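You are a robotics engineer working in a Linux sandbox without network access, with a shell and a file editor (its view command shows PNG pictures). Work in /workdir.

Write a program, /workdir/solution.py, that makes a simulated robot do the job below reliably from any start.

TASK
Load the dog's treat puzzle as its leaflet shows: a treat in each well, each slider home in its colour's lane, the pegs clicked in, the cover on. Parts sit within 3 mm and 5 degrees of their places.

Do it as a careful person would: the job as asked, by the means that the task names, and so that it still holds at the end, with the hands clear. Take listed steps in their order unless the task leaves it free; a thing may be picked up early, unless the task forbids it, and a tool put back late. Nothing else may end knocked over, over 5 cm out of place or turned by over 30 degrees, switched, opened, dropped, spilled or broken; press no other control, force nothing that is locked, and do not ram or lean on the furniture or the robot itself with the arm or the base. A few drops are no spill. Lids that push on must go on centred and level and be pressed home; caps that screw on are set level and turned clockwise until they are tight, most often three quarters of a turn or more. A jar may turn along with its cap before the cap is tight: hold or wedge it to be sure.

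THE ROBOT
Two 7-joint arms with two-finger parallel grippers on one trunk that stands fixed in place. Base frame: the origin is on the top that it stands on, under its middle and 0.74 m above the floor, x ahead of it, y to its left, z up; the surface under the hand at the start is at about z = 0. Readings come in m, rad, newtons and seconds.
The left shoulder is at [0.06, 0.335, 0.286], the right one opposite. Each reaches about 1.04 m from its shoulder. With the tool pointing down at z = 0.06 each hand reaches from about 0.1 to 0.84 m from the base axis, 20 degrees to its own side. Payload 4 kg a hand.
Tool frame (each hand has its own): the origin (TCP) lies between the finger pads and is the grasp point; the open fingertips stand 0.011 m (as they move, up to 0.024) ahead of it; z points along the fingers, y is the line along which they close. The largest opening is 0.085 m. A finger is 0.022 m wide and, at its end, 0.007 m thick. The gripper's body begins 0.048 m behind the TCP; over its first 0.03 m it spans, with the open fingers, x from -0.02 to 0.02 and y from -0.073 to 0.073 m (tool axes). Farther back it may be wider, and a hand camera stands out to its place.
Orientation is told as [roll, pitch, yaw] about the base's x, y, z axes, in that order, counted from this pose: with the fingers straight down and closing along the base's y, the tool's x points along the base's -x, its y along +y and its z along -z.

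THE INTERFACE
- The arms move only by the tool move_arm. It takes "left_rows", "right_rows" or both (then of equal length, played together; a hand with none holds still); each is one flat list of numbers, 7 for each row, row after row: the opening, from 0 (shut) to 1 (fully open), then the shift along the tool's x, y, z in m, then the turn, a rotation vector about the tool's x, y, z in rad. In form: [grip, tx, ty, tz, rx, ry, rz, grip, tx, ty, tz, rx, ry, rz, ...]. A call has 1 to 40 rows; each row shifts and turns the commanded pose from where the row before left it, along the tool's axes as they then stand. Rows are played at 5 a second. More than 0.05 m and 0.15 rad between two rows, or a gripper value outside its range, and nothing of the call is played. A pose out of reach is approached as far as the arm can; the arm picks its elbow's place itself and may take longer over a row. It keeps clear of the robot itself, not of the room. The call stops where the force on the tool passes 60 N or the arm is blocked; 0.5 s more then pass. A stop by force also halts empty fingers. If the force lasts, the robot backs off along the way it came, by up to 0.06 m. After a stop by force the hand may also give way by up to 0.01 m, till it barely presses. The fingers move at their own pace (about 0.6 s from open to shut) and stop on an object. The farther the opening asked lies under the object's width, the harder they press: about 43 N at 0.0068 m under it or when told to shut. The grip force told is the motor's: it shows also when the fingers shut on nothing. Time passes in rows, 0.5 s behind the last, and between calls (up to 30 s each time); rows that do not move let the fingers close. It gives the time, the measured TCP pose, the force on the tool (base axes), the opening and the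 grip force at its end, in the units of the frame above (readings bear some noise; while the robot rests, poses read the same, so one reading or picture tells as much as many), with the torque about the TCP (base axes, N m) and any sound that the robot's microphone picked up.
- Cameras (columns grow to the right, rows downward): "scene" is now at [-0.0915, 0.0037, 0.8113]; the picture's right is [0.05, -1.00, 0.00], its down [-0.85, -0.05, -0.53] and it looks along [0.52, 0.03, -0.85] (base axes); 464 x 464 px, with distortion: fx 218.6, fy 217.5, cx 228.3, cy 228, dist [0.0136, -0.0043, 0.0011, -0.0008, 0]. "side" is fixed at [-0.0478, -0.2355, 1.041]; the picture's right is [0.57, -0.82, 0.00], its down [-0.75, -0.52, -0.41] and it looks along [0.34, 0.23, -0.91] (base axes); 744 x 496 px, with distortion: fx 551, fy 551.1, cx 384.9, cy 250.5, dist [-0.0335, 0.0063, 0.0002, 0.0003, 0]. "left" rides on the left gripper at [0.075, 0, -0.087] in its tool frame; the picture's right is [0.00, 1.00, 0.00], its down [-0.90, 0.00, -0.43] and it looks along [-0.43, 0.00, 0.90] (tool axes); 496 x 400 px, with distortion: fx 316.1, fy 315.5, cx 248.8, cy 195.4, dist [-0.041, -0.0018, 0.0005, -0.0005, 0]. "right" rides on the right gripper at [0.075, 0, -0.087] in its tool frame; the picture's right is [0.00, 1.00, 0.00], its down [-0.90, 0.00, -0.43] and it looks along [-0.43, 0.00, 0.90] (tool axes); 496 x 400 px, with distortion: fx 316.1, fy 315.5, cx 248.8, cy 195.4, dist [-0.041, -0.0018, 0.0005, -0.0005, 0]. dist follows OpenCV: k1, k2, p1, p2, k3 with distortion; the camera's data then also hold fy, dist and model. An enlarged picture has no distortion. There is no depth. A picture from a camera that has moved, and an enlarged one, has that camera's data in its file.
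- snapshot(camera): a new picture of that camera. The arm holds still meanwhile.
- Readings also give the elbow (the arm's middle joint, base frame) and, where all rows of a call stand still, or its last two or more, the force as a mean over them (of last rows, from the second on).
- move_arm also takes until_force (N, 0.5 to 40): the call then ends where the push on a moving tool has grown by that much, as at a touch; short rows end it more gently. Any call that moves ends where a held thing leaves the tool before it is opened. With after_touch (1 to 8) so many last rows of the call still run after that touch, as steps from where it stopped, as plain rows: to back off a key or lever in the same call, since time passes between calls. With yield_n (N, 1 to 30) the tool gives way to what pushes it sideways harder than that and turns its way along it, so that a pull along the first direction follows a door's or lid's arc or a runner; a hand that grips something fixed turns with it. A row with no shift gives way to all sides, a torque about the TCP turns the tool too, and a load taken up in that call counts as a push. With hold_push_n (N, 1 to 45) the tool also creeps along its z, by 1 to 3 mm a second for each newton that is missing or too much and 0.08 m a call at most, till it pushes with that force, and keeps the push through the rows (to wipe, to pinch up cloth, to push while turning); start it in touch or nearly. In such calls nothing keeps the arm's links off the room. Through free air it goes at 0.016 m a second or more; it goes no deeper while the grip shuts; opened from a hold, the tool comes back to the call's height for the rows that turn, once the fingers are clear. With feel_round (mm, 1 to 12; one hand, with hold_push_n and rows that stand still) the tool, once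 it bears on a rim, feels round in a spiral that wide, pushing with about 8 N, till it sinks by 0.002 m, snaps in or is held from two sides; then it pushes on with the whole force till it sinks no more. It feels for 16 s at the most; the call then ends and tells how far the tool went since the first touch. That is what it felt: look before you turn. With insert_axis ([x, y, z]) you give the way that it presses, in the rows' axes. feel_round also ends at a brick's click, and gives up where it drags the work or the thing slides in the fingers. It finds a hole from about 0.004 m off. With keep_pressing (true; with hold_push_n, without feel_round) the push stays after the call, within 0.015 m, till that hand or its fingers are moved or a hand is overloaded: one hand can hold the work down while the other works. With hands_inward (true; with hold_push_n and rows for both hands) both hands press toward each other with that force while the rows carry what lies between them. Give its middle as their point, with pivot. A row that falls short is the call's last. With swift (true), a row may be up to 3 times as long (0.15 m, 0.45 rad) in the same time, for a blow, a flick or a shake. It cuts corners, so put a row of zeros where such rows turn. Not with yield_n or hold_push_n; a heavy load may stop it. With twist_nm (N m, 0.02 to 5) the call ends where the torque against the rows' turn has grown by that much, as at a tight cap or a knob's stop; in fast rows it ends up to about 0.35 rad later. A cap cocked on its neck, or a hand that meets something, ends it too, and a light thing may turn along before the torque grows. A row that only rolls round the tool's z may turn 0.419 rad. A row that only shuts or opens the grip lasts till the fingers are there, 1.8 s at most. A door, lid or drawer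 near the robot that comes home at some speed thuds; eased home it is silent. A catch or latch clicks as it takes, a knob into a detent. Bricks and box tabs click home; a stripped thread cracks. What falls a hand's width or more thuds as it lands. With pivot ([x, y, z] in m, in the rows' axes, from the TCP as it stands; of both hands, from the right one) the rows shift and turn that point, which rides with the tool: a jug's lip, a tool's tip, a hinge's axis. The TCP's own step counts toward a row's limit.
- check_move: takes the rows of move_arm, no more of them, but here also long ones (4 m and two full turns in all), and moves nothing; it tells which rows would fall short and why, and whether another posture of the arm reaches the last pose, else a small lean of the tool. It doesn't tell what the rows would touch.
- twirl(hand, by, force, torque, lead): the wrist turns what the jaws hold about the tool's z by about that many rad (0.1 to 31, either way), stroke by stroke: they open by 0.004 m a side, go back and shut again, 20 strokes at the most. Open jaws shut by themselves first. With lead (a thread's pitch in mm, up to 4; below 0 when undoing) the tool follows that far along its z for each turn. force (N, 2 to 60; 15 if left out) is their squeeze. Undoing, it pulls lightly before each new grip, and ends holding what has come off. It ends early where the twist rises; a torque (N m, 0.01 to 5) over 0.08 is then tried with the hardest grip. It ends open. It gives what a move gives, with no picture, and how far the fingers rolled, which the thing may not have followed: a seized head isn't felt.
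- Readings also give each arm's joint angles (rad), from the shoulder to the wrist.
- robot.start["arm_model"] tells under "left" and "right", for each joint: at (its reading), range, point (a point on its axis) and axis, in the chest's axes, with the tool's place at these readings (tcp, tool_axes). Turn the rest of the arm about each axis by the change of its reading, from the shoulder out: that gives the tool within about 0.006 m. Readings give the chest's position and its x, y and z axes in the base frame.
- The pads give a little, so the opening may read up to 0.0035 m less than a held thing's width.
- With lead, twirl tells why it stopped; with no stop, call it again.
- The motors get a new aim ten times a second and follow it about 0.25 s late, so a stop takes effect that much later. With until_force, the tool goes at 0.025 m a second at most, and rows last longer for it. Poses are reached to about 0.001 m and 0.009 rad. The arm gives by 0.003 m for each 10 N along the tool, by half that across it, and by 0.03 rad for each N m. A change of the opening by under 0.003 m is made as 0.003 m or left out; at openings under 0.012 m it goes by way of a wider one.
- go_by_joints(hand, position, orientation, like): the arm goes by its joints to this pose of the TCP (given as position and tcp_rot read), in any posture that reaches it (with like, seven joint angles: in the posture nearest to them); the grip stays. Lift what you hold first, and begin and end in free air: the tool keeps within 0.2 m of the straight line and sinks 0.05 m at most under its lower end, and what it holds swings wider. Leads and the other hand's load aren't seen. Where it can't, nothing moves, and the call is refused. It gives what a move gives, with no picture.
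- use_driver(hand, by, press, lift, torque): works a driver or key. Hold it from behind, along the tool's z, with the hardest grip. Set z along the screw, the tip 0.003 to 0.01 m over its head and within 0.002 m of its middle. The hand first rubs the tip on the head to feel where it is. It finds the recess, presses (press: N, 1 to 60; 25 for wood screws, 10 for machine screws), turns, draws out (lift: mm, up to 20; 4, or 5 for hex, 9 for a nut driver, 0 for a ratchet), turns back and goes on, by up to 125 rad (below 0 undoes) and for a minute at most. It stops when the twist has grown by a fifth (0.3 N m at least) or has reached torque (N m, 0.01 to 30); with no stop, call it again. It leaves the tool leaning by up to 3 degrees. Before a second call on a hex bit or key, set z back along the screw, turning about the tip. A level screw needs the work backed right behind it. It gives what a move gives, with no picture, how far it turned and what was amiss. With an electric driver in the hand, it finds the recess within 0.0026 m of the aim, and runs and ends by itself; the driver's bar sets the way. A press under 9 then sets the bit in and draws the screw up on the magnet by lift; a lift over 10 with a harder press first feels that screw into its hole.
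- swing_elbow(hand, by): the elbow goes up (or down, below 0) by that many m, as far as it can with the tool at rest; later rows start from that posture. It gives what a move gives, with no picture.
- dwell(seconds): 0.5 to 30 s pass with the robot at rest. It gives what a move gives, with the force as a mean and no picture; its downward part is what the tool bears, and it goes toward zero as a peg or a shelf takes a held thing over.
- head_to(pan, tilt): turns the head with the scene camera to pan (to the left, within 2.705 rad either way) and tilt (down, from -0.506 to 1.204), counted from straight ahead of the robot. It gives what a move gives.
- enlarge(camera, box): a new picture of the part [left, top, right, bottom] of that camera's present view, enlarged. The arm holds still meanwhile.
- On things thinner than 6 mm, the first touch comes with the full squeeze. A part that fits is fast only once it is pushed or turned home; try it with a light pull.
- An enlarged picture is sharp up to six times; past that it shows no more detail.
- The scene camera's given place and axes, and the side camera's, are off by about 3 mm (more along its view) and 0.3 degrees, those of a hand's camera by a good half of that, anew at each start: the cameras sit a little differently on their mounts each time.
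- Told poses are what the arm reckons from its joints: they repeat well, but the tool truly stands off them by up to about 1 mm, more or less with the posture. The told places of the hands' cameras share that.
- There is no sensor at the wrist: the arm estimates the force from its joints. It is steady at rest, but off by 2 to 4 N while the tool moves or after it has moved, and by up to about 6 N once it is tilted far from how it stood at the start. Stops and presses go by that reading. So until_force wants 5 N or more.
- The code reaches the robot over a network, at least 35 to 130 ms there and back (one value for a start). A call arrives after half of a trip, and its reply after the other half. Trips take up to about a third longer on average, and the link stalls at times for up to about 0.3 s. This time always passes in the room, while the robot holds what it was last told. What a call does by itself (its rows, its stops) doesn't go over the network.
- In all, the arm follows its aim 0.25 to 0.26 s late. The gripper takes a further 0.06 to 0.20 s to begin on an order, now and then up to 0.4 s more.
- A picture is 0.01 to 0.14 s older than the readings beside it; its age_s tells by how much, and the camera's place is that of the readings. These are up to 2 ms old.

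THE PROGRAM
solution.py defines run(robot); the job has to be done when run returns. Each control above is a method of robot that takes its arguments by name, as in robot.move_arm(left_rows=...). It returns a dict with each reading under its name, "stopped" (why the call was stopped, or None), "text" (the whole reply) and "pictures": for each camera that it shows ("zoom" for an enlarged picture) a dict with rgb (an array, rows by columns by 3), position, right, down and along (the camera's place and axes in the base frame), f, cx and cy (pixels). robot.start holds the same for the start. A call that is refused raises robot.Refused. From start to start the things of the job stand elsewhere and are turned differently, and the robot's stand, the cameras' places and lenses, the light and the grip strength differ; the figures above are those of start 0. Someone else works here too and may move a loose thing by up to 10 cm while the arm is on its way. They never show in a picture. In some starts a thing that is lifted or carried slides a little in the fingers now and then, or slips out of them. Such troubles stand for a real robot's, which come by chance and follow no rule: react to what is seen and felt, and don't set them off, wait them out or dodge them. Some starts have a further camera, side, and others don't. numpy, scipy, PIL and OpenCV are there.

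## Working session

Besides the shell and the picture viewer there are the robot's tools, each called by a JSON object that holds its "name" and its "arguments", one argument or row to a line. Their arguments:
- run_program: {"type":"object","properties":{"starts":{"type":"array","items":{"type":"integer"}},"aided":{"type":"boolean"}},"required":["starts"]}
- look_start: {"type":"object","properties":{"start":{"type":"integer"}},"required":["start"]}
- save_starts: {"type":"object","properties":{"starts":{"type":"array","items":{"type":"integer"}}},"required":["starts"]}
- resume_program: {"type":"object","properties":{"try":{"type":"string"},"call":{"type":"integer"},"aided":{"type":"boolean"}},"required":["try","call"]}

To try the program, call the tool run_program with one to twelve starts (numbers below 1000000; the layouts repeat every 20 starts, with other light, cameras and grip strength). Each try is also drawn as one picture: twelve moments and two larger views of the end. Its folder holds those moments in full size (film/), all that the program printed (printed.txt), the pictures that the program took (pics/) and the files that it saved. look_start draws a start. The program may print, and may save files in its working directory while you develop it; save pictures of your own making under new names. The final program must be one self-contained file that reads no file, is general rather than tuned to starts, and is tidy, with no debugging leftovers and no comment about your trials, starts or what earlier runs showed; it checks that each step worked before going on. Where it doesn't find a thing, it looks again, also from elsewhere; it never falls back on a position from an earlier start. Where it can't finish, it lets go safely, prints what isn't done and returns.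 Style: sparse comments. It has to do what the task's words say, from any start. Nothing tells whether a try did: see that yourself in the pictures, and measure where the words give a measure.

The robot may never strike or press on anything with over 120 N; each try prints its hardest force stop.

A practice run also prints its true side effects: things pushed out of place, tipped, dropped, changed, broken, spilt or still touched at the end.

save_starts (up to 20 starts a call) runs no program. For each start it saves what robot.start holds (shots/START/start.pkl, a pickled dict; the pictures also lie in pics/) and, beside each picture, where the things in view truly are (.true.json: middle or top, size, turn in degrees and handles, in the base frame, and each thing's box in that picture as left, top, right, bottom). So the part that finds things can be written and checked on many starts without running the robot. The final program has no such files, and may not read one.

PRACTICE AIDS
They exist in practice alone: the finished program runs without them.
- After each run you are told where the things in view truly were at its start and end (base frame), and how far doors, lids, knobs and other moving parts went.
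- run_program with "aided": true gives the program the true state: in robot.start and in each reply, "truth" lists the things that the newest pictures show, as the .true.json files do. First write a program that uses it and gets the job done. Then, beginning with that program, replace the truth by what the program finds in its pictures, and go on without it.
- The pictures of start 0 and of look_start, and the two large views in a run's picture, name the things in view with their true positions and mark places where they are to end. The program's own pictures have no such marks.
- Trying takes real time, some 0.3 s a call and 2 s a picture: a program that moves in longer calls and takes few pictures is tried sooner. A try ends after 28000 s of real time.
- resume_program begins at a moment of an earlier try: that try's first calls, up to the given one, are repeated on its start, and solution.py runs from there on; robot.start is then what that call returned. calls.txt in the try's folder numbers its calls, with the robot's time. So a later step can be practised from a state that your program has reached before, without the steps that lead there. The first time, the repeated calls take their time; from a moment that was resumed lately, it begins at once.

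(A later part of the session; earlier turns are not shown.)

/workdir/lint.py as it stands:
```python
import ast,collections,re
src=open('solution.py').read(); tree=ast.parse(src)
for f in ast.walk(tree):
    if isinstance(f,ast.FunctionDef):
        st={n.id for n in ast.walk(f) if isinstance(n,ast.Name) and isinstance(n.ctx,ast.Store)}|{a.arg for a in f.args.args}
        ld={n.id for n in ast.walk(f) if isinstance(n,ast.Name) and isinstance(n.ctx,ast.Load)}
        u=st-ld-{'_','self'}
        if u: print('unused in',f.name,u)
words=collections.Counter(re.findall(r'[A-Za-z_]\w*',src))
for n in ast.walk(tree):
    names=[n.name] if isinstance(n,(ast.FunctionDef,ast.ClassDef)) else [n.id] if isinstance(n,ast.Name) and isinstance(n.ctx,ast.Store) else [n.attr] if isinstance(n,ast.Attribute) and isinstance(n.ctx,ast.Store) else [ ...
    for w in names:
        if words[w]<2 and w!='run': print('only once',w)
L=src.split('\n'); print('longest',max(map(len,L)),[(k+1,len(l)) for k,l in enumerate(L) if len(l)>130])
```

{"name": "resume_program", "arguments": {
  "try": "028_start114",
  "call": 511,
  "aided": true
}}

```text
start 114: the program ran to its end; ended at 9975 s after 3932 calls; force stops 0; side effects: none; picture: runs/029_start114/film.png
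truly, at the start (base frame, m): treat puzzle middle [0.304, -0.143, 0.019], turned 92.0 degrees; round dog treat middle [0.223, 0.178, 0.018], turned 4.0 degrees; round dog treat middle [0.223, 0.128, 0.018], turned 172.0 degrees; round dog treat middle [0.244, 0.241, 0.008], turned 103.0 degrees; round dog treat middle [0.343, 0.043, 0.018], turned -68.0 degrees; red slider middle [0.336, -0.413, 0.025], turned -75.0 degrees; yellow slider middle [0.476, -0.492, 0.022], turned -179.0 degrees; blue slider middle [0.228, -0.475, 0.025], turned 5.0 degrees; round cover middle [0.455, -0.401, 0.031], turned -36.0 degrees; locking peg middle [0.363, 0.136, 0.021], turned 63.0 degrees; locking peg middle [0.43, 0.108, 0.021], turned -110.0 degrees; locking peg middle [0.465, 0.239, 0.011], turned 28.0 degrees; treat puzzle leaflet middle [0.595, 0.075, 0.133], turned -90.0 degrees; treat board middle [0.337, 0.121, 0.012], turned -88.0 degrees; oil lamp leaflet middle [0.619, -0.4, 0.133], turned -90.0 degrees; slider board middle [0.334, -0.473, 0.005], turned -76.0 degrees
truly, at the end (base frame, m): treat puzzle middle [0.303, -0.143, 0.019], turned 92.0 degrees; round dog treat middle [0.261, -0.114, 0.015], turned -44.0 degrees; round dog treat middle [0.261, -0.175, 0.015], turned 153.0 degrees; round dog treat middle [0.258, -0.048, 0.015], turned 102.0 degrees; round dog treat middle [0.263, -0.24, 0.015], turned 138.0 degrees; red slider middle [0.262, -0.237, 0.041], turned -88.0 degrees; yellow slider middle [0.26, -0.175, 0.041], turned -88.0 degrees; blue slider middle [0.258, -0.113, 0.041], turned 92.0 degrees; round cover middle [0.455, -0.401, 0.031], turned -36.0 degrees; locking peg middle [0.365, 0.135, 0.021], turned -33.0 degrees; locking peg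 middle [0.433, 0.107, 0.021], turned -12.0 degrees; locking peg middle [0.465, 0.239, 0.011], turned 28.0 degrees; slider board middle [0.334, -0.473, 0.005], turned -76.0 degrees; oil lamp leaflet middle [0.619, -0.4, 0.133], turned -90.0 degrees; treat board middle [0.337, 0.121, 0.012], turned -88.0 degrees; treat puzzle leaflet middle [0.595, 0.075, 0.133], turned -90.0 degrees
Setback: no treat is found
Setback: no treat is found
Setback: no treat is found
Setback: no treat is found
Setback: no treat is found
Setback: no treat is found
Setback: no treat is found
Setback: no treat is found
Not done: a treat in well 1, a treat in well 2, a treat in well 3, a treat in well 4, the red slider home, the yellow slider home, the blue slider home, the peg behind the red slider, the peg behind the yellow slider, the peg behind the blue slider, the cover on
```

```bash
cd /workdir; head -30 runs/029_start114/notes.txt | cut -c1-220; sed -n 505,530p runs/029_start114/calls.txt | tr '\n' ';'; grep -c . runs/029_start114/notes.txt; grep "inplace.*slider" runs/029_start114/notes.txt | head -8; du -sh runs; df -h /workdir | tail -1
```

```text
2 957 refused right [-22.29  -3.61   6.88 102.1    0.29  81.42 119.18] [ 10.15  -3.63   0.   102.07   0.    81.56 119.18] it found no way there; nothing moved
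3 959 refused right [-12.78  -3.5   -2.52 101.99  -0.29  81.59 119.92] [ 10.15  -3.63   0.   102.07   0.    81.56 119.18] it found no way there; nothing moved
4 960 refused right [ -8.02  -3.38  -7.28 101.81  -0.4   81.59 120.21] [ 10.15  -3.63   0.   102.07   0.    81.56 119.18] it found no way there; nothing moved
4 960 refused right [ -8.02  -3.38  -7.28 101.81  -0.4   81.59 120.21] [  1.06  -3.51  -3.64 101.94  -0.2   81.57 119.69] it found no way there; nothing moved
25 1005 calibrate left [ 304.58 -145.2     0.  ] [ 0.84 -0.7   1.82] 0.71
34 1037 calibrate right [ 303.37 -143.67   -0.01] [-1.08  0.78 -6.3 ] 0.73
34 1037 survey [ 303.37 -143.67   -0.01]
40 1053 inspect cover [ 454.07 -400.93   31.59] 21.01 0.92
56 1099 inspect yellow slider [ 599.92 -160.76   -3.14] 0.00 0.22
69 1136 inspect peg [466.48 237.46  11.1 ] 90.05 0.82
75 1148 inspect peg [434.23 105.8   21.38] 89.63 0.90
81 1160 inspect peg [366.07 133.29  20.64] 89.28 0.92
88 1175 inspect treat [ 446.78 -366.17    7.09] 0.00 0.38
95 1194 inspect treat [222.67  -4.76  20.71] 0.00 0.31
101 1206 inspect treat [215.95  -2.02   8.23] 0.00 0.29
107 1218 inspect treat [24.51 73.11 40.28] 0.00 0.15
113 1233 inspect treat [441.15 246.16  11.91] 0.00 0.41
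120 1265 inspect treat [  58.58 -251.57    5.44] 0.00 0.36
127 1285 inspect treat [230.14 241.26   4.79] 0.00 0.31
131 1294 puzzle [ 0.09 -0.2  -0.12] 0.70
134 1301 puzzle [ 0.17  0.   -0.1 ] 0.62
137 1306 puzzle [-0.52  0.08 -0.01] 0.69
137 1306 inplace the red slider home [0.51 0.3  0.33] 0.40 1.35
141 1315 puzzle [-1.26 -0.85 -0.08] 0.69
144 1318 puzzle [-0.78  0.25  0.04] 0.73
147 1327 puzzle [ 0.32 -0.12 -0.05] 0.77
147 1327 inplace the blue slider home [0.5  0.78 0.09] 0.38 1.21
151 1343 puzzle [2.11 0.51 0.04] 0.75
154 1346 puzzle [ 0.34  0.26 -0.02] 0.79
157 1351 puzzle [-0.21 -0.38 -0.11] 0.69
505 946.7 s move_arm;506 948.2 s go_by_joints;507 948.2 s enlarge;508 948.3 s snapshot;509 951.9 s go_by_joints;510 952.0 s enlarge;511 952.0 s snapshot;512 953.1 s dwell;513 953.2 s snapshot;514 953.2 s snapshot;515 956.5 s move_arm;516 957.4 s move_arm;517 959.2 s go_by_joints;518 960.5 s go_by_joints;519 962.4 s move_arm;520 966.0 s go_by_joints;521 967.5 s go_by_joints;522 967.6 s snapshot;523 970.8 s go_by_joints;524 970.9 s snapshot;525 974.7 s go_by_joints;526 975.6 s go_by_joints;527 975.6 s snapshot;528 978.6 s go_by_joints;529 978.7 s snapshot;530 981.0 s go_by_joints;949
137 1306 inplace the red slider home [0.51 0.3  0.33] 0.40 1.35
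147 1327 inplace the blue slider home [0.5  0.78 0.09] 0.38 1.21
157 1351 inplace the yellow slider home [  -1.67 -103.52   -0.27] 0.84 0.42
157 1351 inplace the yellow slider home [  -1.95 -103.61    0.12] 0.70 0.42
591 2340 inplace the red slider home [0.58 0.29 0.2 ] 0.25 1.36
601 2364 inplace the blue slider home [0.45 0.73 0.  ] 0.34 1.19
611 2389 inplace the yellow slider home [0.41 0.45 0.39] 0.06 1.38
1063 3387 inplace the red slider home [0.59 0.32 0.34] 0.30 1.39
15G	runs
/dev/vda        252G   17G   65G  21% /
```

```bash
cd /workdir && ls && cat mkfinal.sh mk.sh && wc -l src/*.py && cat dev_x5.py dev_resume.py
```

```text
__pycache__
all.txt
ba.pkl
ba.py
dev.py
dev_collect.py
dev_hooks.py
dev_resume.py
dev_t1.py
dev_x1.py
dev_x2.py
dev_x3.py
dev_x4.py
dev_x5.py
fake.py
fk.sh
fk2.py
geo.py
holds.pkl
kin0.py
lib0.py
lint.py
mk.sh
mkfinal.sh
mont.py
mounts.pkl
pics
probe.py
rep.sh
runs
shape.py
shots
sol_v023.py
solution.py
src
src_ctx3
src_ctx4
src_ctx5
src_ctx6
src_ctx7a
start0
sub.py
t1.py
t10.py
t11.py
t12.py
t13.py
t14.py
t15.py
t16.py
t17.py
t18.py
t19.py
t2.out
t2.py
t20.py
t21.py
t22.py
t23.py
t24.py
t25.py
t26.py
t27.py
t28.py
t29.py
t3.out
t3.py
t30.py
t31.py
t32.py
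t33.py
t34.py
t35.py
t36.py
t37.py
t38.py
t39.py
t4.py
t40.py
t41.py
t42.py
t43.py
t44.py
t45.py
t46.py
t47.py
t48.py
t49.py
t5.py
t50.py
t6.py
t7.py
t8.py
t9.py
#!/bin/bash
cd /workdir; cat src/*.py | grep -v '^ *note(' > solution.py; python3 -m pyflakes solution.py; python3 -m py_compile solution.py; grep -n "LAST\|heard(\|traceback" solution.py; wc solution.py
#!/bin/bash
cd /workdir; cat src/*.py dev_hooks.py $1 > solution.py; python3 -m pyflakes solution.py 2>/dev/null | grep -v redefinition | head; python3 -m py_compile solution.py
   68 src/a_core.py
   78 src/b_view.py
  114 src/c_arm.py
  265 src/d_parts.py
  171 src/e_puzzle.py
  228 src/f_scene.py
  276 src/g_plan.py
  221 src/h_work.py
  318 src/i_job.py
 1739 total
SETBACKS_IN_A_ROW=8
_confirm=Job.confirm; PULLS={PLACES[4]:60,PLACES[5]:5,PLACES[6]:28}
def _sabotaged(self,place):
    if place in PULLS:
        by=PULLS.pop(place); part=self.scene.reopen(place)
        roll,pitch,yaw=grid((0,8,-8),(0,),(90,-90)).T
        arm,end=self.reach_to_poke(part,place.home+[0,24,8],place.home+[0,20-by,8],turn('z',yaw)@turn('y',pitch)@turn('x',roll))
        arm.line(end,25,until_force=25); arm.line(shift(*4*self.scene.puzzle[:3,1])@arm.pose,25); arm.line(shift(z=45)@arm.pose)
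        self.scene.tick_off(part); note('SAB pulled',place.name,by)
    _confirm(self,place)
Job.confirm=_sabotaged
_wake=Job.wake
def _prefilled(self):
    _wake(self); self.survey(); self.scene.filled=PLACES[:6]
Job.wake=_prefilled

_spy_init=Spy.__init__
def _resumed(self,robot):
    _spy_init(self,robot)
    self.start=dict(robot.dwell(seconds=0.5))
    self.start['pictures']={n:robot.snapshot(camera=n)['pictures'][n] for n in ('left','right')}
Spy.__init__=_resumed
_arm_init=Arm.__init__
def _ainit(self,robot,name):
    _arm_init(self,robot,name); self.opening=min(self.width,FULL_OPENING) if self.width<84 else FULL_OPENING
Arm.__init__=_ainit
```

```bash
cd /workdir && ./mkfinal.sh && python3 lint.py; sed -n 1,520p solution.py
```

```text
 1722 10524 86955 solution.py
longest 130 []
"""Loads the dog's treat puzzle: treats, sliders, pegs, cover. Lengths are in mm, angles in degrees."""
import collections
import contextlib
import copy
import functools
import itertools

import cv2
import numpy as np
from numpy.linalg import inv, norm
from scipy.ndimage import map_coordinates
from scipy.sparse.csgraph import dijkstra
from scipy.spatial.transform import Rotation


class Retry(Exception):
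    """A step did not work; it may be tried again after a fresh look."""


# ---------------------------------------------------------------- frames

def frame(rotation=np.eye(3), origin=(0, 0, 0)):
    rotation, origin = np.asarray(rotation, float), np.asarray(origin, float)
    pose = np.zeros(np.broadcast_shapes(rotation.shape[:-2], origin.shape[:-1]) + (4, 4))
    pose[..., :3, :3], pose[..., :3, 3], pose[..., 3, 3] = rotation, origin, 1
    return pose


def shift(x=0, y=0, z=0):
    return frame(origin=np.stack(np.broadcast_arrays(x, y, z), -1))


def turn(axis, degrees):
    angle = np.radians(degrees)
    i, j = {'x': (1, 2), 'y': (2, 0), 'z': (0, 1)}[axis]
    pose = frame(origin=np.zeros(np.shape(angle) + (3,)))
    pose[..., i, i] = pose[..., j, j] = np.cos(angle)
    pose[..., j, i], pose[..., i, j] = np.sin(angle), -np.sin(angle)
    return pose


def nudge(step):
    """The frame of a shift (mm) and a rotation vector (degrees)."""
    return frame(Rotation.from_rotvec(np.radians(step[3:6])).as_matrix(), step[:3])


def apply(pose, points):
    return points @ np.swapaxes(pose[..., :3, :3], -1, -2) + pose[..., None, :3, 3]


def origin(pose):
    return pose[..., :3, 3]


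def tilt(pose):
    return np.degrees(np.arccos(np.clip(pose[..., 2, 2], -1, 1)))


def grid(*axes):
    return np.array(list(itertools.product(*axes)), float)


def ring(radius, z, count=48):
    angle = np.arange(count) * 2 * np.pi / count
    return np.c_[radius * np.cos(angle), radius * np.sin(angle), np.full(count, float(z))]


DOWN = np.diag([-1., 1., -1., 1.])


# ---------------------------------------------------------------- pictures

class View:
    """A picture with its camera; mount corrects the camera's told place."""

    def __init__(self, picture, mount=np.eye(4), tool=None, width=0.):
        left, _, right = np.linalg.svd(np.array([picture['right'], picture['down'], picture['along']]).T)
        self.told = frame(left @ right, 1000 * np.array(picture['position']))
        self.pose = self.told @ mount
        self.focal = np.array([picture['f'], picture.get('fy', picture['f'])])
        self.centre = np.array([picture['cx'], picture['cy']])
        self.lens = np.array(picture.get('dist', np.zeros(5)), float)
        self.rgb = cv2.GaussianBlur(np.asarray(picture['rgb'], np.float32), (0, 0), 0.8)
        red, green, blue = np.moveaxis(np.log(self.rgb + 4), -1, 0)
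        self.redness, self.warmth = red - green, green - blue
        self.hue, self.saturation, _ = np.moveaxis(cv2.cvtColor(self.rgb / 255, cv2.COLOR_RGB2HSV), -1, 0)
        self.clear, self.puzzle = np.ones(self.rgb.shape[:2], np.uint8), None
        if tool is not None:
            for piece in finger_pieces(width):
                self.hide(apply(tool, piece))

    def project(self, points):
        local = (points - origin(self.pose)) @ self.pose[:3, :3]
        x, y = np.moveaxis(local[..., :2] / np.maximum(local[..., 2:], 1), -1, 0)
        k1, k2, p1, p2, k3 = self.lens
        r = np.minimum(x * x + y * y, 2)
        gain = 1 + r * (k1 + r * (k2 + r * k3)) + 2 * (p1 * y + p2 * x)
        return np.stack([x * gain + p2 * r, y * gain + p1 * r], -1) * self.focal + self.centre

    def rays(self, pixels):
        flat = cv2.undistortPoints((np.reshape(pixels, (-1, 1, 2)) - self.centre) / self.focal, np.eye(3), self.lens)
        rays = np.c_[flat[:, 0], np.ones(len(flat))] @ self.pose[:3, :3].T
        return rays / norm(rays, axis=1, keepdims=True)

    def locate(self, pixels, height):
        rays = self.rays(pixels)
        return origin(self.pose) + rays * ((height - self.pose[2, 3]) / rays[:, 2:])

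    def scale(self, point):
        """Pixels per mm at that point."""
        return self.focal[0] / ((point - origin(self.pose)) @ self.pose[:3, 2])

    def silhouette(self, *pieces):
        mask = np.zeros_like(self.clear)
        for piece in pieces:
            hull = cv2.convexHull(np.clip(16 * self.project(piece), -1e6, 1e6).astype(np.int32))
            cv2.fillConvexPoly(mask, hull, 1, shift=4)
        return mask

    def hide(self, piece):
        depth = (piece - origin(self.pose)) @ self.pose[:3, 2] - 30
        ahead, behind = depth > 0, depth <= 0
        if ahead.any():
            share = depth[ahead, None] / (depth[ahead, None] - depth[behind])
            cut = piece[ahead, None] + share[..., None] * (piece[behind] - piece[ahead, None])
            self.clear[self.silhouette(np.r_[piece[ahead], cut.reshape(-1, 3)]) > 0] = 0

    def sample(self, image, pixels, order=1):
        where = [pixels[..., 1], pixels[..., 0]]
        if image.ndim == 2:
            return map_coordinates(image, where, order=order)
        return np.stack([map_coordinates(image[..., k], where, order=order) for k in range(image.shape[2])], -1)

    def sees(self, pixels):
        return self.sample(self.clear, pixels, 0) > 0


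def finger_pieces(width):
    tip, pieces = fingertip(width), []
    for side in (-1, 1):
        inner = width / 2 - 1
        pad = grid((-12.5, 12.5), (inner, inner + 11), (tip + 1.5, tip - 40))
        back = grid((-13, 13), (inner + 5, inner + 16), (tip - 5, tip - 40))
        link = grid((-21, 21), (inner, inner + 34), (tip - 42, -62))
        pieces += [piece * [1, side, 1] for piece in (pad, back, np.r_[link, back[back[:, 2] < tip - 30]])]
    return pieces


# ---------------------------------------------------------------- arms

UPPER_ARM, FOREARM, HAND = 420.8, 314.4, 309.5
JOINT_LOW = np.array([-120, -120, -170, 10, -160, -110, -158])
JOINT_HIGH = np.array([120, 120, 170, 142, 160, 110, 158])
FULL_OPENING = 85.


def fingertip(width):
    """How far the fingertips stand ahead of the TCP."""
    return np.sqrt(57 ** 2 - (width / 2 - 6) ** 2) - 32.7


class Arm:
    def __init__(self, robot, name):
        self.robot, self.name = robot, name
        self.side = 1 if name == 'left' else -1
        self.shoulder = 1000 * np.array(robot.start['chest position']) + [60, 330 * self.side, 0]
        self.signs = np.array([-self.side, 1, self.side, 1, self.side, 1, self.side])
        self.opening, self.snaps = FULL_OPENING, 0
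        self.mount, self.calibrated = np.eye(4), False
        self.read(robot.start)
        self.camera = View(robot.start['pictures'][name])
        self.camera.pose = inv(self.pose) @ self.camera.told

    def read(self, reply):
        def get(key):
            return np.array(reply[f'{self.name}_{key}'])
        self.pose = frame(Rotation.from_euler('xyz', get('tcp_rot')).as_matrix(), 1000 * get('position')) @ DOWN
        self.joints = np.degrees(get('joint angles'))
        self.width, self.force = 1000 * get('width'), get('ft_force')
        self.snaps += 'snap' in reply['text']
        return reply

    def forward(self, joints):
        """The elbow, the wrist and the tool's pose."""
        q = np.moveaxis(joints * self.signs, -1, 0)
        elbow = frame(origin=self.shoulder) @ turn('z', q[0]) @ turn('y', q[1]) @ shift(z=UPPER_ARM)
        wrist = elbow @ turn('z', q[2]) @ turn('y', q[3]) @ shift(z=FOREARM)
        tool = wrist @ turn('z', q[4]) @ turn('y', q[5]) @ turn('z', q[6] + 180) @ shift(z=HAND)
        return origin(elbow), origin(wrist), tool

    def inverse(self, pose, near=None):
        """Joints with the elbow up that reach the pose; NaN where there are none."""
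        x, y, z = np.moveaxis(origin(pose @ shift(z=-HAND)) - self.shoulder, -1, 0)
        reach = np.sqrt(x * x + y * y + z * z)
        bend = np.arccos(np.clip((reach ** 2 - UPPER_ARM ** 2 - FOREARM ** 2) / (2 * UPPER_ARM * FOREARM), -1, 1))
        lift = np.arccos(z / reach) - np.arctan2(FOREARM * np.sin(bend), UPPER_ARM + FOREARM * np.cos(bend))
        swing = np.arctan2(y, x)
        m = turn('y', -np.degrees(lift + bend)) @ turn('z', -np.degrees(swing)) @ pose
        first = np.degrees(np.stack([swing, lift, 0 * x, bend, np.arctan2(m[..., 1, 2], m[..., 0, 2]),
                                     np.arccos(np.clip(m[..., 2, 2], -1, 1)),
                                     np.arctan2(-m[..., 2, 1], m[..., 2, 0])], -1))
        both = np.stack([first, first * [1, 1, 1, 1, 1, -1, 1] + [0, 0, 0, 0, 180, 0, 180]]) * self.signs
        both = (both + 180) % 360 - 180
        cost = norm(both - (self.joints if near is None else near), axis=-1) + np.abs(both[..., 4])
        cost[((both < JOINT_LOW) | (both > JOINT_HIGH)).any(-1)] = np.inf
        best = np.where((cost[0] <= cost[1])[..., None], both[0], both[1])
        return np.where(np.isfinite(cost.min(0))[..., None], best, np.nan)

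    def swing(self, joints, splits=3):
        """A move by the joints, in halves where the robot refuses the whole."""
        pose = self.forward(joints)[2]
        try:
            reply = self.read(self.robot.go_by_joints(
                hand=self.name, position=(origin(pose) / 1000).tolist(), like=np.radians(joints).tolist(),
                orientation=Rotation.from_matrix((pose @ DOWN)[:3, :3]).as_euler('xyz').tolist()))
        except self.robot.Refused as refusal:
            if not splits:
                raise Retry(f'the {self.name} arm cannot go there: {refusal}')
            self.swing((self.joints + joints) / 2, splits - 1)
            return self.swing(joints, splits - 1)
        if reply['stopped']:
            raise Retry(reply['stopped'])

    def play(self, rows, **options):
        rows = [float(v) for row in rows for v in (self.opening / FULL_OPENING, *row)]
        return self.read(self.robot.move_arm(**{f'{self.name}_rows': rows}, **options))

    def line(self, goal, speed=80, **options):
        """A straight move at so many mm a second."""
        step = inv(self.pose) @ goal
        spin = Rotation.from_matrix(step[:3, :3]).as_rotvec()
        count = int(np.clip(np.ceil(max(norm(origin(step)) * 5 / speed, norm(spin) / 0.08)), 1, 38))
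        shifts = Rotation.from_rotvec(np.outer(np.arange(count), -spin / count)).apply(origin(step) / count / 1000)
        return self.play([(*s, *spin / count) for s in shifts], **options)

    def grip(self, opening):
        self.opening = float(np.clip(opening, 0, FULL_OPENING))
        return self.play(np.zeros((3, 6)))

    def reach(self, goal, speed=60, within=0.6):
        """A straight move that ends precisely."""
        for _ in range(3):
            if norm(origin(self.pose - goal)) > within and self.line(goal, speed)['stopped']:
                raise Retry(f'the {self.name} hand met something')
        if norm(origin(self.pose - goal)) > 2.5:
            raise Retry(f'the {self.name} hand falls short')

    def look(self, point=None, half=50):
        """A picture from the hand: all of it, or enlarged to so many mm about a point."""
        if point is None:
            picture = self.robot.snapshot(camera=self.name)['pictures'][self.name]
        else:
            local = apply(inv(self.pose), np.array([point]))[0]
            size = np.array(self.camera.clear.shape[::-1])
            extent = size / 2 * np.clip(2 * half * self.camera.scale(local) / size[1], 1 / 6, 0.98)
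            middle = np.clip(self.camera.project(local), extent, size - extent)
            box = np.r_[np.ceil(middle - extent), np.floor(middle + extent)].astype(int).tolist()
            picture = self.robot.enlarge(camera=self.name, box=box)['pictures']['zoom']
        return View(picture, self.mount, self.pose, self.width)


# ---------------------------------------------------------------- parts and how they are seen

def lathe(*profile):
    return np.vstack([ring(radius, z) for radius, z in profile])


def block(half, centre=(0, 0, 0), bevel=0.):
    corners = grid(*[(-1, 1)] * 3)
    return np.vstack([corners * (np.array(half) - bevel * (1 - keep)) for keep in np.eye(3)]) + centre


class Kind:
    """A part's convex pieces, about its middle and with z up as it sits in the puzzle, and the tilts at which it rests."""

    def __init__(self, name, pieces, spot, grip_radius, rests=(0, 90, 180)):
        self.name, self.pieces, self.spot, self.grip_radius, self.rests = name, pieces, spot, grip_radius, rests
        self.points = np.vstack(pieces)
        self.top = self.points[:, 2].max()
        self.radius = norm(self.points, axis=1).max()


TREAT = Kind('treat', [lathe((10.7, -8), (12.9, -5.6), (12.9, 5.6), (10.7, 8))], 7, 13)
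PEG = Kind('peg', [lathe((10, -10), (11, -9), (11, 20), (7, 24)), lathe((3.8, -24), (5, -22.8), (5, -10))], 8, 11)
COVER = Kind('cover', [lathe((22.4, -24.5), (23.4, -23.3), (23.4, -3), (21.3, 3.5), (12, 7.5)),
                       lathe((8, 7.5), (8, 22.5), (6, 24.5))], 16, 8, (0, 90, 125))
SLIDERS = [Kind(f'{colour} slider', [block((22.5, 28, 3.5), (0, 0, -11.5), 1), lathe((9, -8), (9, 13), (7, 15))],
                18, 9, (0, 132, 141))
           for colour in ('red', 'yellow', 'blue')]
RED, YELLOW, BLUE = SLIDERS


def hue_near(view, hue, within):
    return 4 - 4 * np.abs((view.hue - hue + 180) % 360 - 180) / within


def cues(view, kind):
    """Two scores per pixel, positive where it may be of that kind. The first is judged against the surroundings."""
    if kind is TREAT:
        return (view.redness - 0.35) / 0.07, hue_near(view, 32, 13)
    if kind is YELLOW:
        return (view.hue - 32) / 3.5, np.minimum(hue_near(view, 40, 18), (view.saturation - 0.35) / 0.08)
    if kind is PEG:
        return (view.redness + 0.01) / 0.06, np.minimum((0.41 - view.saturation) / 0.06, (view.rgb[..., 0] - 40) / 15)
    hue, within, least = {RED: (0, 19, 0.12), BLUE: (213, 24, 0.15), COVER: (298, 44, 0.12)}[kind]
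    return np.full_like(view.hue, 2), np.minimum(hue_near(view, hue, within), (view.saturation - least) / 0.08)


def tint(view, kind):
    lead, gate = cues(view, kind)
    return np.where((gate > 0) & (view.clear > 0), lead.clip(-2, 6), -2).astype(np.float32)


def disc(radius):
    return cv2.getStructuringElement(cv2.MORPH_ELLIPSE, (2 * int(radius) + 1,) * 2)


def spots(score, scale, kind):
    """How well a patch of the kind's size stands out from what is around it."""
    soft = cv2.GaussianBlur(score.astype(np.float32), (0, 0), 1.5 * scale)
    inner = cv2.erode(soft, disc(0.7 * kind.spot * scale))
    outer = np.sort([cv2.warpAffine(soft, np.c_[np.eye(2), step], soft.shape[::-1], borderValue=-2)
                     for step in ring((kind.radius + 5) * scale, 0, 12)[:, :2]], 0)
    return np.minimum(inner, inner - outer[-3])


def likeness_to(view, kind, core):
    """How much (-1 to 1) each pixel looks like the part that the core shows."""
    lead, gate = cues(view, kind)
    return np.where(view.clear > 0, np.minimum(lead - max(0, np.median(lead[core]) - 1.2), gate).clip(-1, 1), -1)


def segment(view, kind, near, within=25):
    """The likeness of each pixel to the part that shows nearest to a point, and its blob."""
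    scale = view.scale(near)
    shrink = min(1, 1 / scale)
    standing = spots(cv2.resize(tint(view, kind), None, fx=shrink, fy=shrink, interpolation=cv2.INTER_AREA), scale * shrink, kind)
    pixels = np.dstack(np.indices(standing.shape)[::-1]).reshape(-1, 2) / shrink
    off = norm(pixels - view.project(near), axis=1) / scale / within
    peak = np.argmax(np.minimum(standing.ravel(), 1.5) - 0.5 * off - 9 * (off > 1))
    core, around = (cv2.circle(np.zeros_like(view.clear), tuple(pixels[peak].astype(int)), int(radius * scale), 1, -1) > 0
                    for radius in (kind.spot, 1.6 * kind.radius))
    likeness = likeness_to(view, kind, core)
    solid = cv2.morphologyEx((likeness > 0).astype(np.uint8), cv2.MORPH_OPEN, disc(max(1, 2 * scale)))
    labels = cv2.connectedComponents(solid & around)[1]
    votes = np.bincount(labels[core], minlength=2)[1:]
    if standing.flat[peak] < 0.1 or not votes.any():
        raise Retry(f'no {kind.name} is seen there')
    return likeness, labels == 1 + votes.argmax()


def outline(view, kind, pose, spacing=1.5):
    """Points of the part's outlines in its own frame, their normals in the picture, and which face the background."""
    placed = [apply(pose, piece) for piece in kind.pieces]
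    pixels = [view.project(piece).astype(np.float32) for piece in placed]
    hulls = [cv2.convexHull(piece, returnPoints=False)[:, 0] for piece in pixels]
    depths = [norm(piece.mean(0) - origin(view.pose)) for piece in placed]
    step, found = spacing * view.scale(origin(pose)), []
    for k, hull in enumerate(hulls):
        loop = np.r_[hull, hull[0]]
        sides = np.diff(pixels[k][loop], axis=0)
        length = np.r_[0, np.cumsum(norm(sides, axis=1))]
        marks = np.arange(step / 2, length[-1], step)
        points = np.c_[tuple(np.interp(marks, length, column) for column in kind.pieces[k][loop].T)]
        normals = sides[np.searchsorted(length, marks) - 1] @ [[0, -1], [1, 0]]
        outer, shown = np.ones((2, len(marks)), bool)
        for j in set(range(len(hulls))) - {k}:
            outer = np.array([cv2.pointPolygonTest(pixels[j][hulls[j]], tuple(p), True) < -1
                              for p in view.project(apply(pose, points))])
            shown = outer | (depths[k] < depths[j] and kind is not PEG)
        found.append((points[shown], (normals / norm(normals, axis=1, keepdims=True))[shown], outer[shown]))
    return [np.concatenate(column) for column in zip(*found)]


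def snap_to_edges(view, pixels, normals, reach, likeness=None, outer=1):
    """The best edge along each normal, how strong it is, and whether that stretch is in sight."""
    offsets = np.arange(-np.ceil(reach) - 2, np.ceil(reach) + 2.1, 0.5)
    lines = pixels[:, None] + offsets[:, None] * normals[:, None]
    colour = view.sample(view.rgb, lines)
    change = norm((colour[:, 6:-2] - colour[:, 2:-6]) / (colour.mean(1, keepdims=True) + 10), axis=-1)
    strength = change / (change + 0.15)
    if likeness is not None:
        like = view.sample(likeness, lines)
        strength += np.reshape(outer, (-1, 1)) * np.clip(like[:, :-8] - like[:, 8:], -0.3, 1) * (0.3 + 0.7 * strength)
    offsets = offsets[4:-4]
    best = np.argmax(strength * (1 - 0.25 * (offsets / offsets[-1]) ** 2), 1)
    rows, inner = np.arange(len(best)), np.clip(best, 1, len(offsets) - 2)
    before, at, after = (strength[rows, inner + k] for k in (-1, 0, 1))
    fine = np.clip((after - before) / np.maximum(2 * at - before - after, 1e-6) / 4, -0.25, 0.25)
    return pixels + (offsets[best] + fine)[:, None] * normals, strength[rows, best] * (best == inner), view.sees(lines).all(1)


def robust_solve(misfit, start, weights, tolerance):
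    """Gauss-Newton with Cauchy weights, and a unit prior about zero on each unknown."""
    x, eye = np.array(start, float), np.eye(len(start))
    slope = (np.stack([misfit(x + 1e-3 * e) for e in eye], 1) - misfit(x)[:, None]) / 1e-3
    for _ in range(4):
        error = misfit(x)
        weighted = slope.T * weights / (tolerance ** 2 + error ** 2)
        x -= np.linalg.solve(weighted @ slope + eye, weighted @ error + x)
    return x


def fit_part(kind, views, likenesses, guess, slack, axes=np.eye(4), reaches=(7, 5, 3.5, 2.5, 1.5, 1)):
    """Moves the guess, by about slack along and about the axes, until its outlines lie on edges."""
    pivot = frame(axes[:3, :3], origin(guess))

    def posed(x):
        return pivot @ nudge(x * slack) @ inv(pivot) @ guess

    def misfit(x):
        pose = posed(x)
        return np.concatenate([np.sum((view.project(apply(pose, points)) - edges) * normals, 1) / scale
                               for view, scale, points, normals, edges, *_ in seen])

    x = np.zeros(6)
    for reach in reaches:
        pose, seen = posed(x), []
        for view, likeness in zip(views, likenesses):
            points, normals, outer = outline(view, kind, pose)
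            scale = view.scale(origin(pose))
            edges, strength, ok = snap_to_edges(view, view.project(apply(pose, points)), normals, reach * scale, likeness, outer)
            if view.puzzle is not None:
                ok &= in_sight(view, view.puzzle, apply(inv(view.puzzle) @ pose, points))
            seen.append((view, scale, points[ok], normals[ok], edges[ok], outer[ok], strength[ok]))
        weights = np.concatenate([entry[-1] for entry in seen]).clip(0, 1)
        if len(weights) < 10:
            return guess, 0.
        x = robust_solve(misfit, x, weights, max(0.3, reach / 3))
    outer = np.concatenate([entry[-2] for entry in seen])
    return posed(x), float(np.sum(np.where(outer, 1, 0.5) * weights / (1 + (misfit(x) / 0.5) ** 4)) / max(outer.sum(), 10))


def refit_part(kind, views, guess, slack, axes=np.eye(4), reaches=(7, 5, 3, 2, 1, 0.7)):
    """The same for a part whose pose is roughly known; by edges alone where its colour does not show."""
    likenesses = []
    for view in views:
        core = view.silhouette(*(apply(guess, piece) for piece in kind.pieces)) & view.clear > 0
        likeness = likeness_to(view, kind, core) if core.any() else None
        likenesses.append(likeness if core.any() and np.mean(likeness[core] > 0) > 0.4 else None)
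    return fit_part(kind, views, likenesses, guess, np.array(slack), axes, reaches) if views else (guess, 0.)


def fit_held(kind, view, tool, gripped):
    """A held part's pose in the tool's frame. It may have slid or pivoted, and its gloss mirrors other colours."""
    slack, fits = np.array([0.25, 1, 0.6, 0.1, 0.6, 5 * (kind in SLIDERS)]), []
    slides = ((0, 0), (-2, 2.5), (2, 2.5), (0, 5), (-4, 5), (4, 5), (0, 8))
    turns = [(0, 0), (10, 0), (-10, 0)] + [(0, spin) for spin in (6, -6, 13, -13) if kind in SLIDERS]
    for (x, z), (pitch, spin) in itertools.product(slides, turns):
        guess = tool @ shift(x, 0, z + 15) @ turn('y', pitch) @ shift(z=-15) @ gripped @ turn('z', spin)
        pose, quality = fit_part(kind, [view], [None], guess, slack, tool, (3, 2, 1.2, 0.7))
        pose = inv(tool) @ pose
        fits.append((quality - 0.03 * norm(origin(pose - gripped)[::2]) - 0.012 * abs(pitch), pose, quality))
    return max(fits, key=lambda fit: fit[0])[1:]


def triangulate(views, pixels, near):
    """The point nearest to the rays through these pixels, drawn slightly towards near."""
    left, right = 1e-3 * np.eye(3), 1e-3 * np.array(near, float)
    for view, pixel in zip(views, pixels):
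        ray = view.rays(pixel)[0]
        across = np.eye(3) - np.outer(ray, ray)
        left, right = left + across, right + across @ origin(view.pose)
    return np.linalg.solve(left, right)


def attitudes(kind):
    """Groups of ways that the part may lie, each about the middle of its silhouette."""
    if kind in SLIDERS:
        groups = [grid(range(0, 180, 15), (0,), (0,)), grid(range(0, 360, 15), (18,), (0,)),
                  grid(range(0, 360, 15), (18,), (90,)), grid(range(0, 360, 15), (136,), (0, 90))]
    else:
        leans = {TREAT: (25, 45, 68, 90), PEG: (90, 115, 70), COVER: (20, 90, 125)}[kind]
        groups = [np.zeros((1, 3))] + [grid(range(0, 360, 12 if kind is PEG else 24), (lean,), (0,)) for lean in leans]
        groups += [grid((0,), (180,), (0,))] * (kind is PEG)
    anchor = {TREAT: 0, PEG: -4, COVER: 3}.get(kind, 9)
    return [turn('z', g[:, 0]) @ turn('y', g[:, 1]) @ turn('z', g[:, 2]) @ shift(z=anchor) for g in groups]


def overlap(kind, views, blobs, pose):
    shapes = [view.silhouette(*(apply(pose, piece) for piece in kind.pieces)) & view.clear for view in views]
    return np.mean([np.count_nonzero(shape & blob) / np.count_nonzero(shape | blob) for shape, blob in zip(shapes, blobs)])


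def find_pose(kind, views, near, doubt, effort=4):
    """The pose of a loose part that the pictures show near a point, and the quality of the fit (0 to 1)."""
    usable = []
    for view in views:
        try:
            usable.append((view, *segment(view, kind, near)))
        except Retry:
            pass
    if len(usable) < min(2, len(views)) or not usable:
        raise Retry(f'no {kind.name} is seen there')
    views, likenesses, blobs = zip(*usable)
    centre = shift(*triangulate(views, [np.argwhere(blob).mean(0)[::-1] for blob in blobs], near))
    if len(views) == 1:
        centre = shift(*views[0].locate(views[0].project(origin(centre)), near[2])[0])
    if norm(origin(centre) - near) > 60:
        raise Retry(f'the pictures do not agree on the {kind.name}')
    fits = []

    def attempt(guess, level):
        slack = np.array([8, 8, 8 if len(views) > 1 else 2, 20 * (not level), 20 * (not level), 20])
        pose, edges = fit_part(kind, views, likenesses, guess, slack)
        fits.append((0.6 * edges + 0.4 * overlap(kind, views, blobs, pose) + 0.05 * level - doubt(kind, pose), pose))

    ranked = [sorted(((overlap(kind, views, blobs, pose), k, pose) for pose in centre @ group), key=lambda entry: -entry[0])
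              for k, group in enumerate(attitudes(kind))]
    starts = sorted((entry for group in ranked for entry in group[:3]), key=lambda entry: -entry[0])
    attempt(ranked[0][0][2], True)
    for _, k, guess in starts[:2 + 2 * effort]:
        attempt(guess, k == 0)
    random = np.random.default_rng(0)
    for _ in range(10 * effort):
        quality, best = max(fits, key=lambda fit: fit[0])
        if quality > 0.88:
            break
        k = random.integers(len(ranked) - 1)
        guess = ranked[k][random.integers(len(ranked[k]))][2]
python3.13: No module named pyflakes
```

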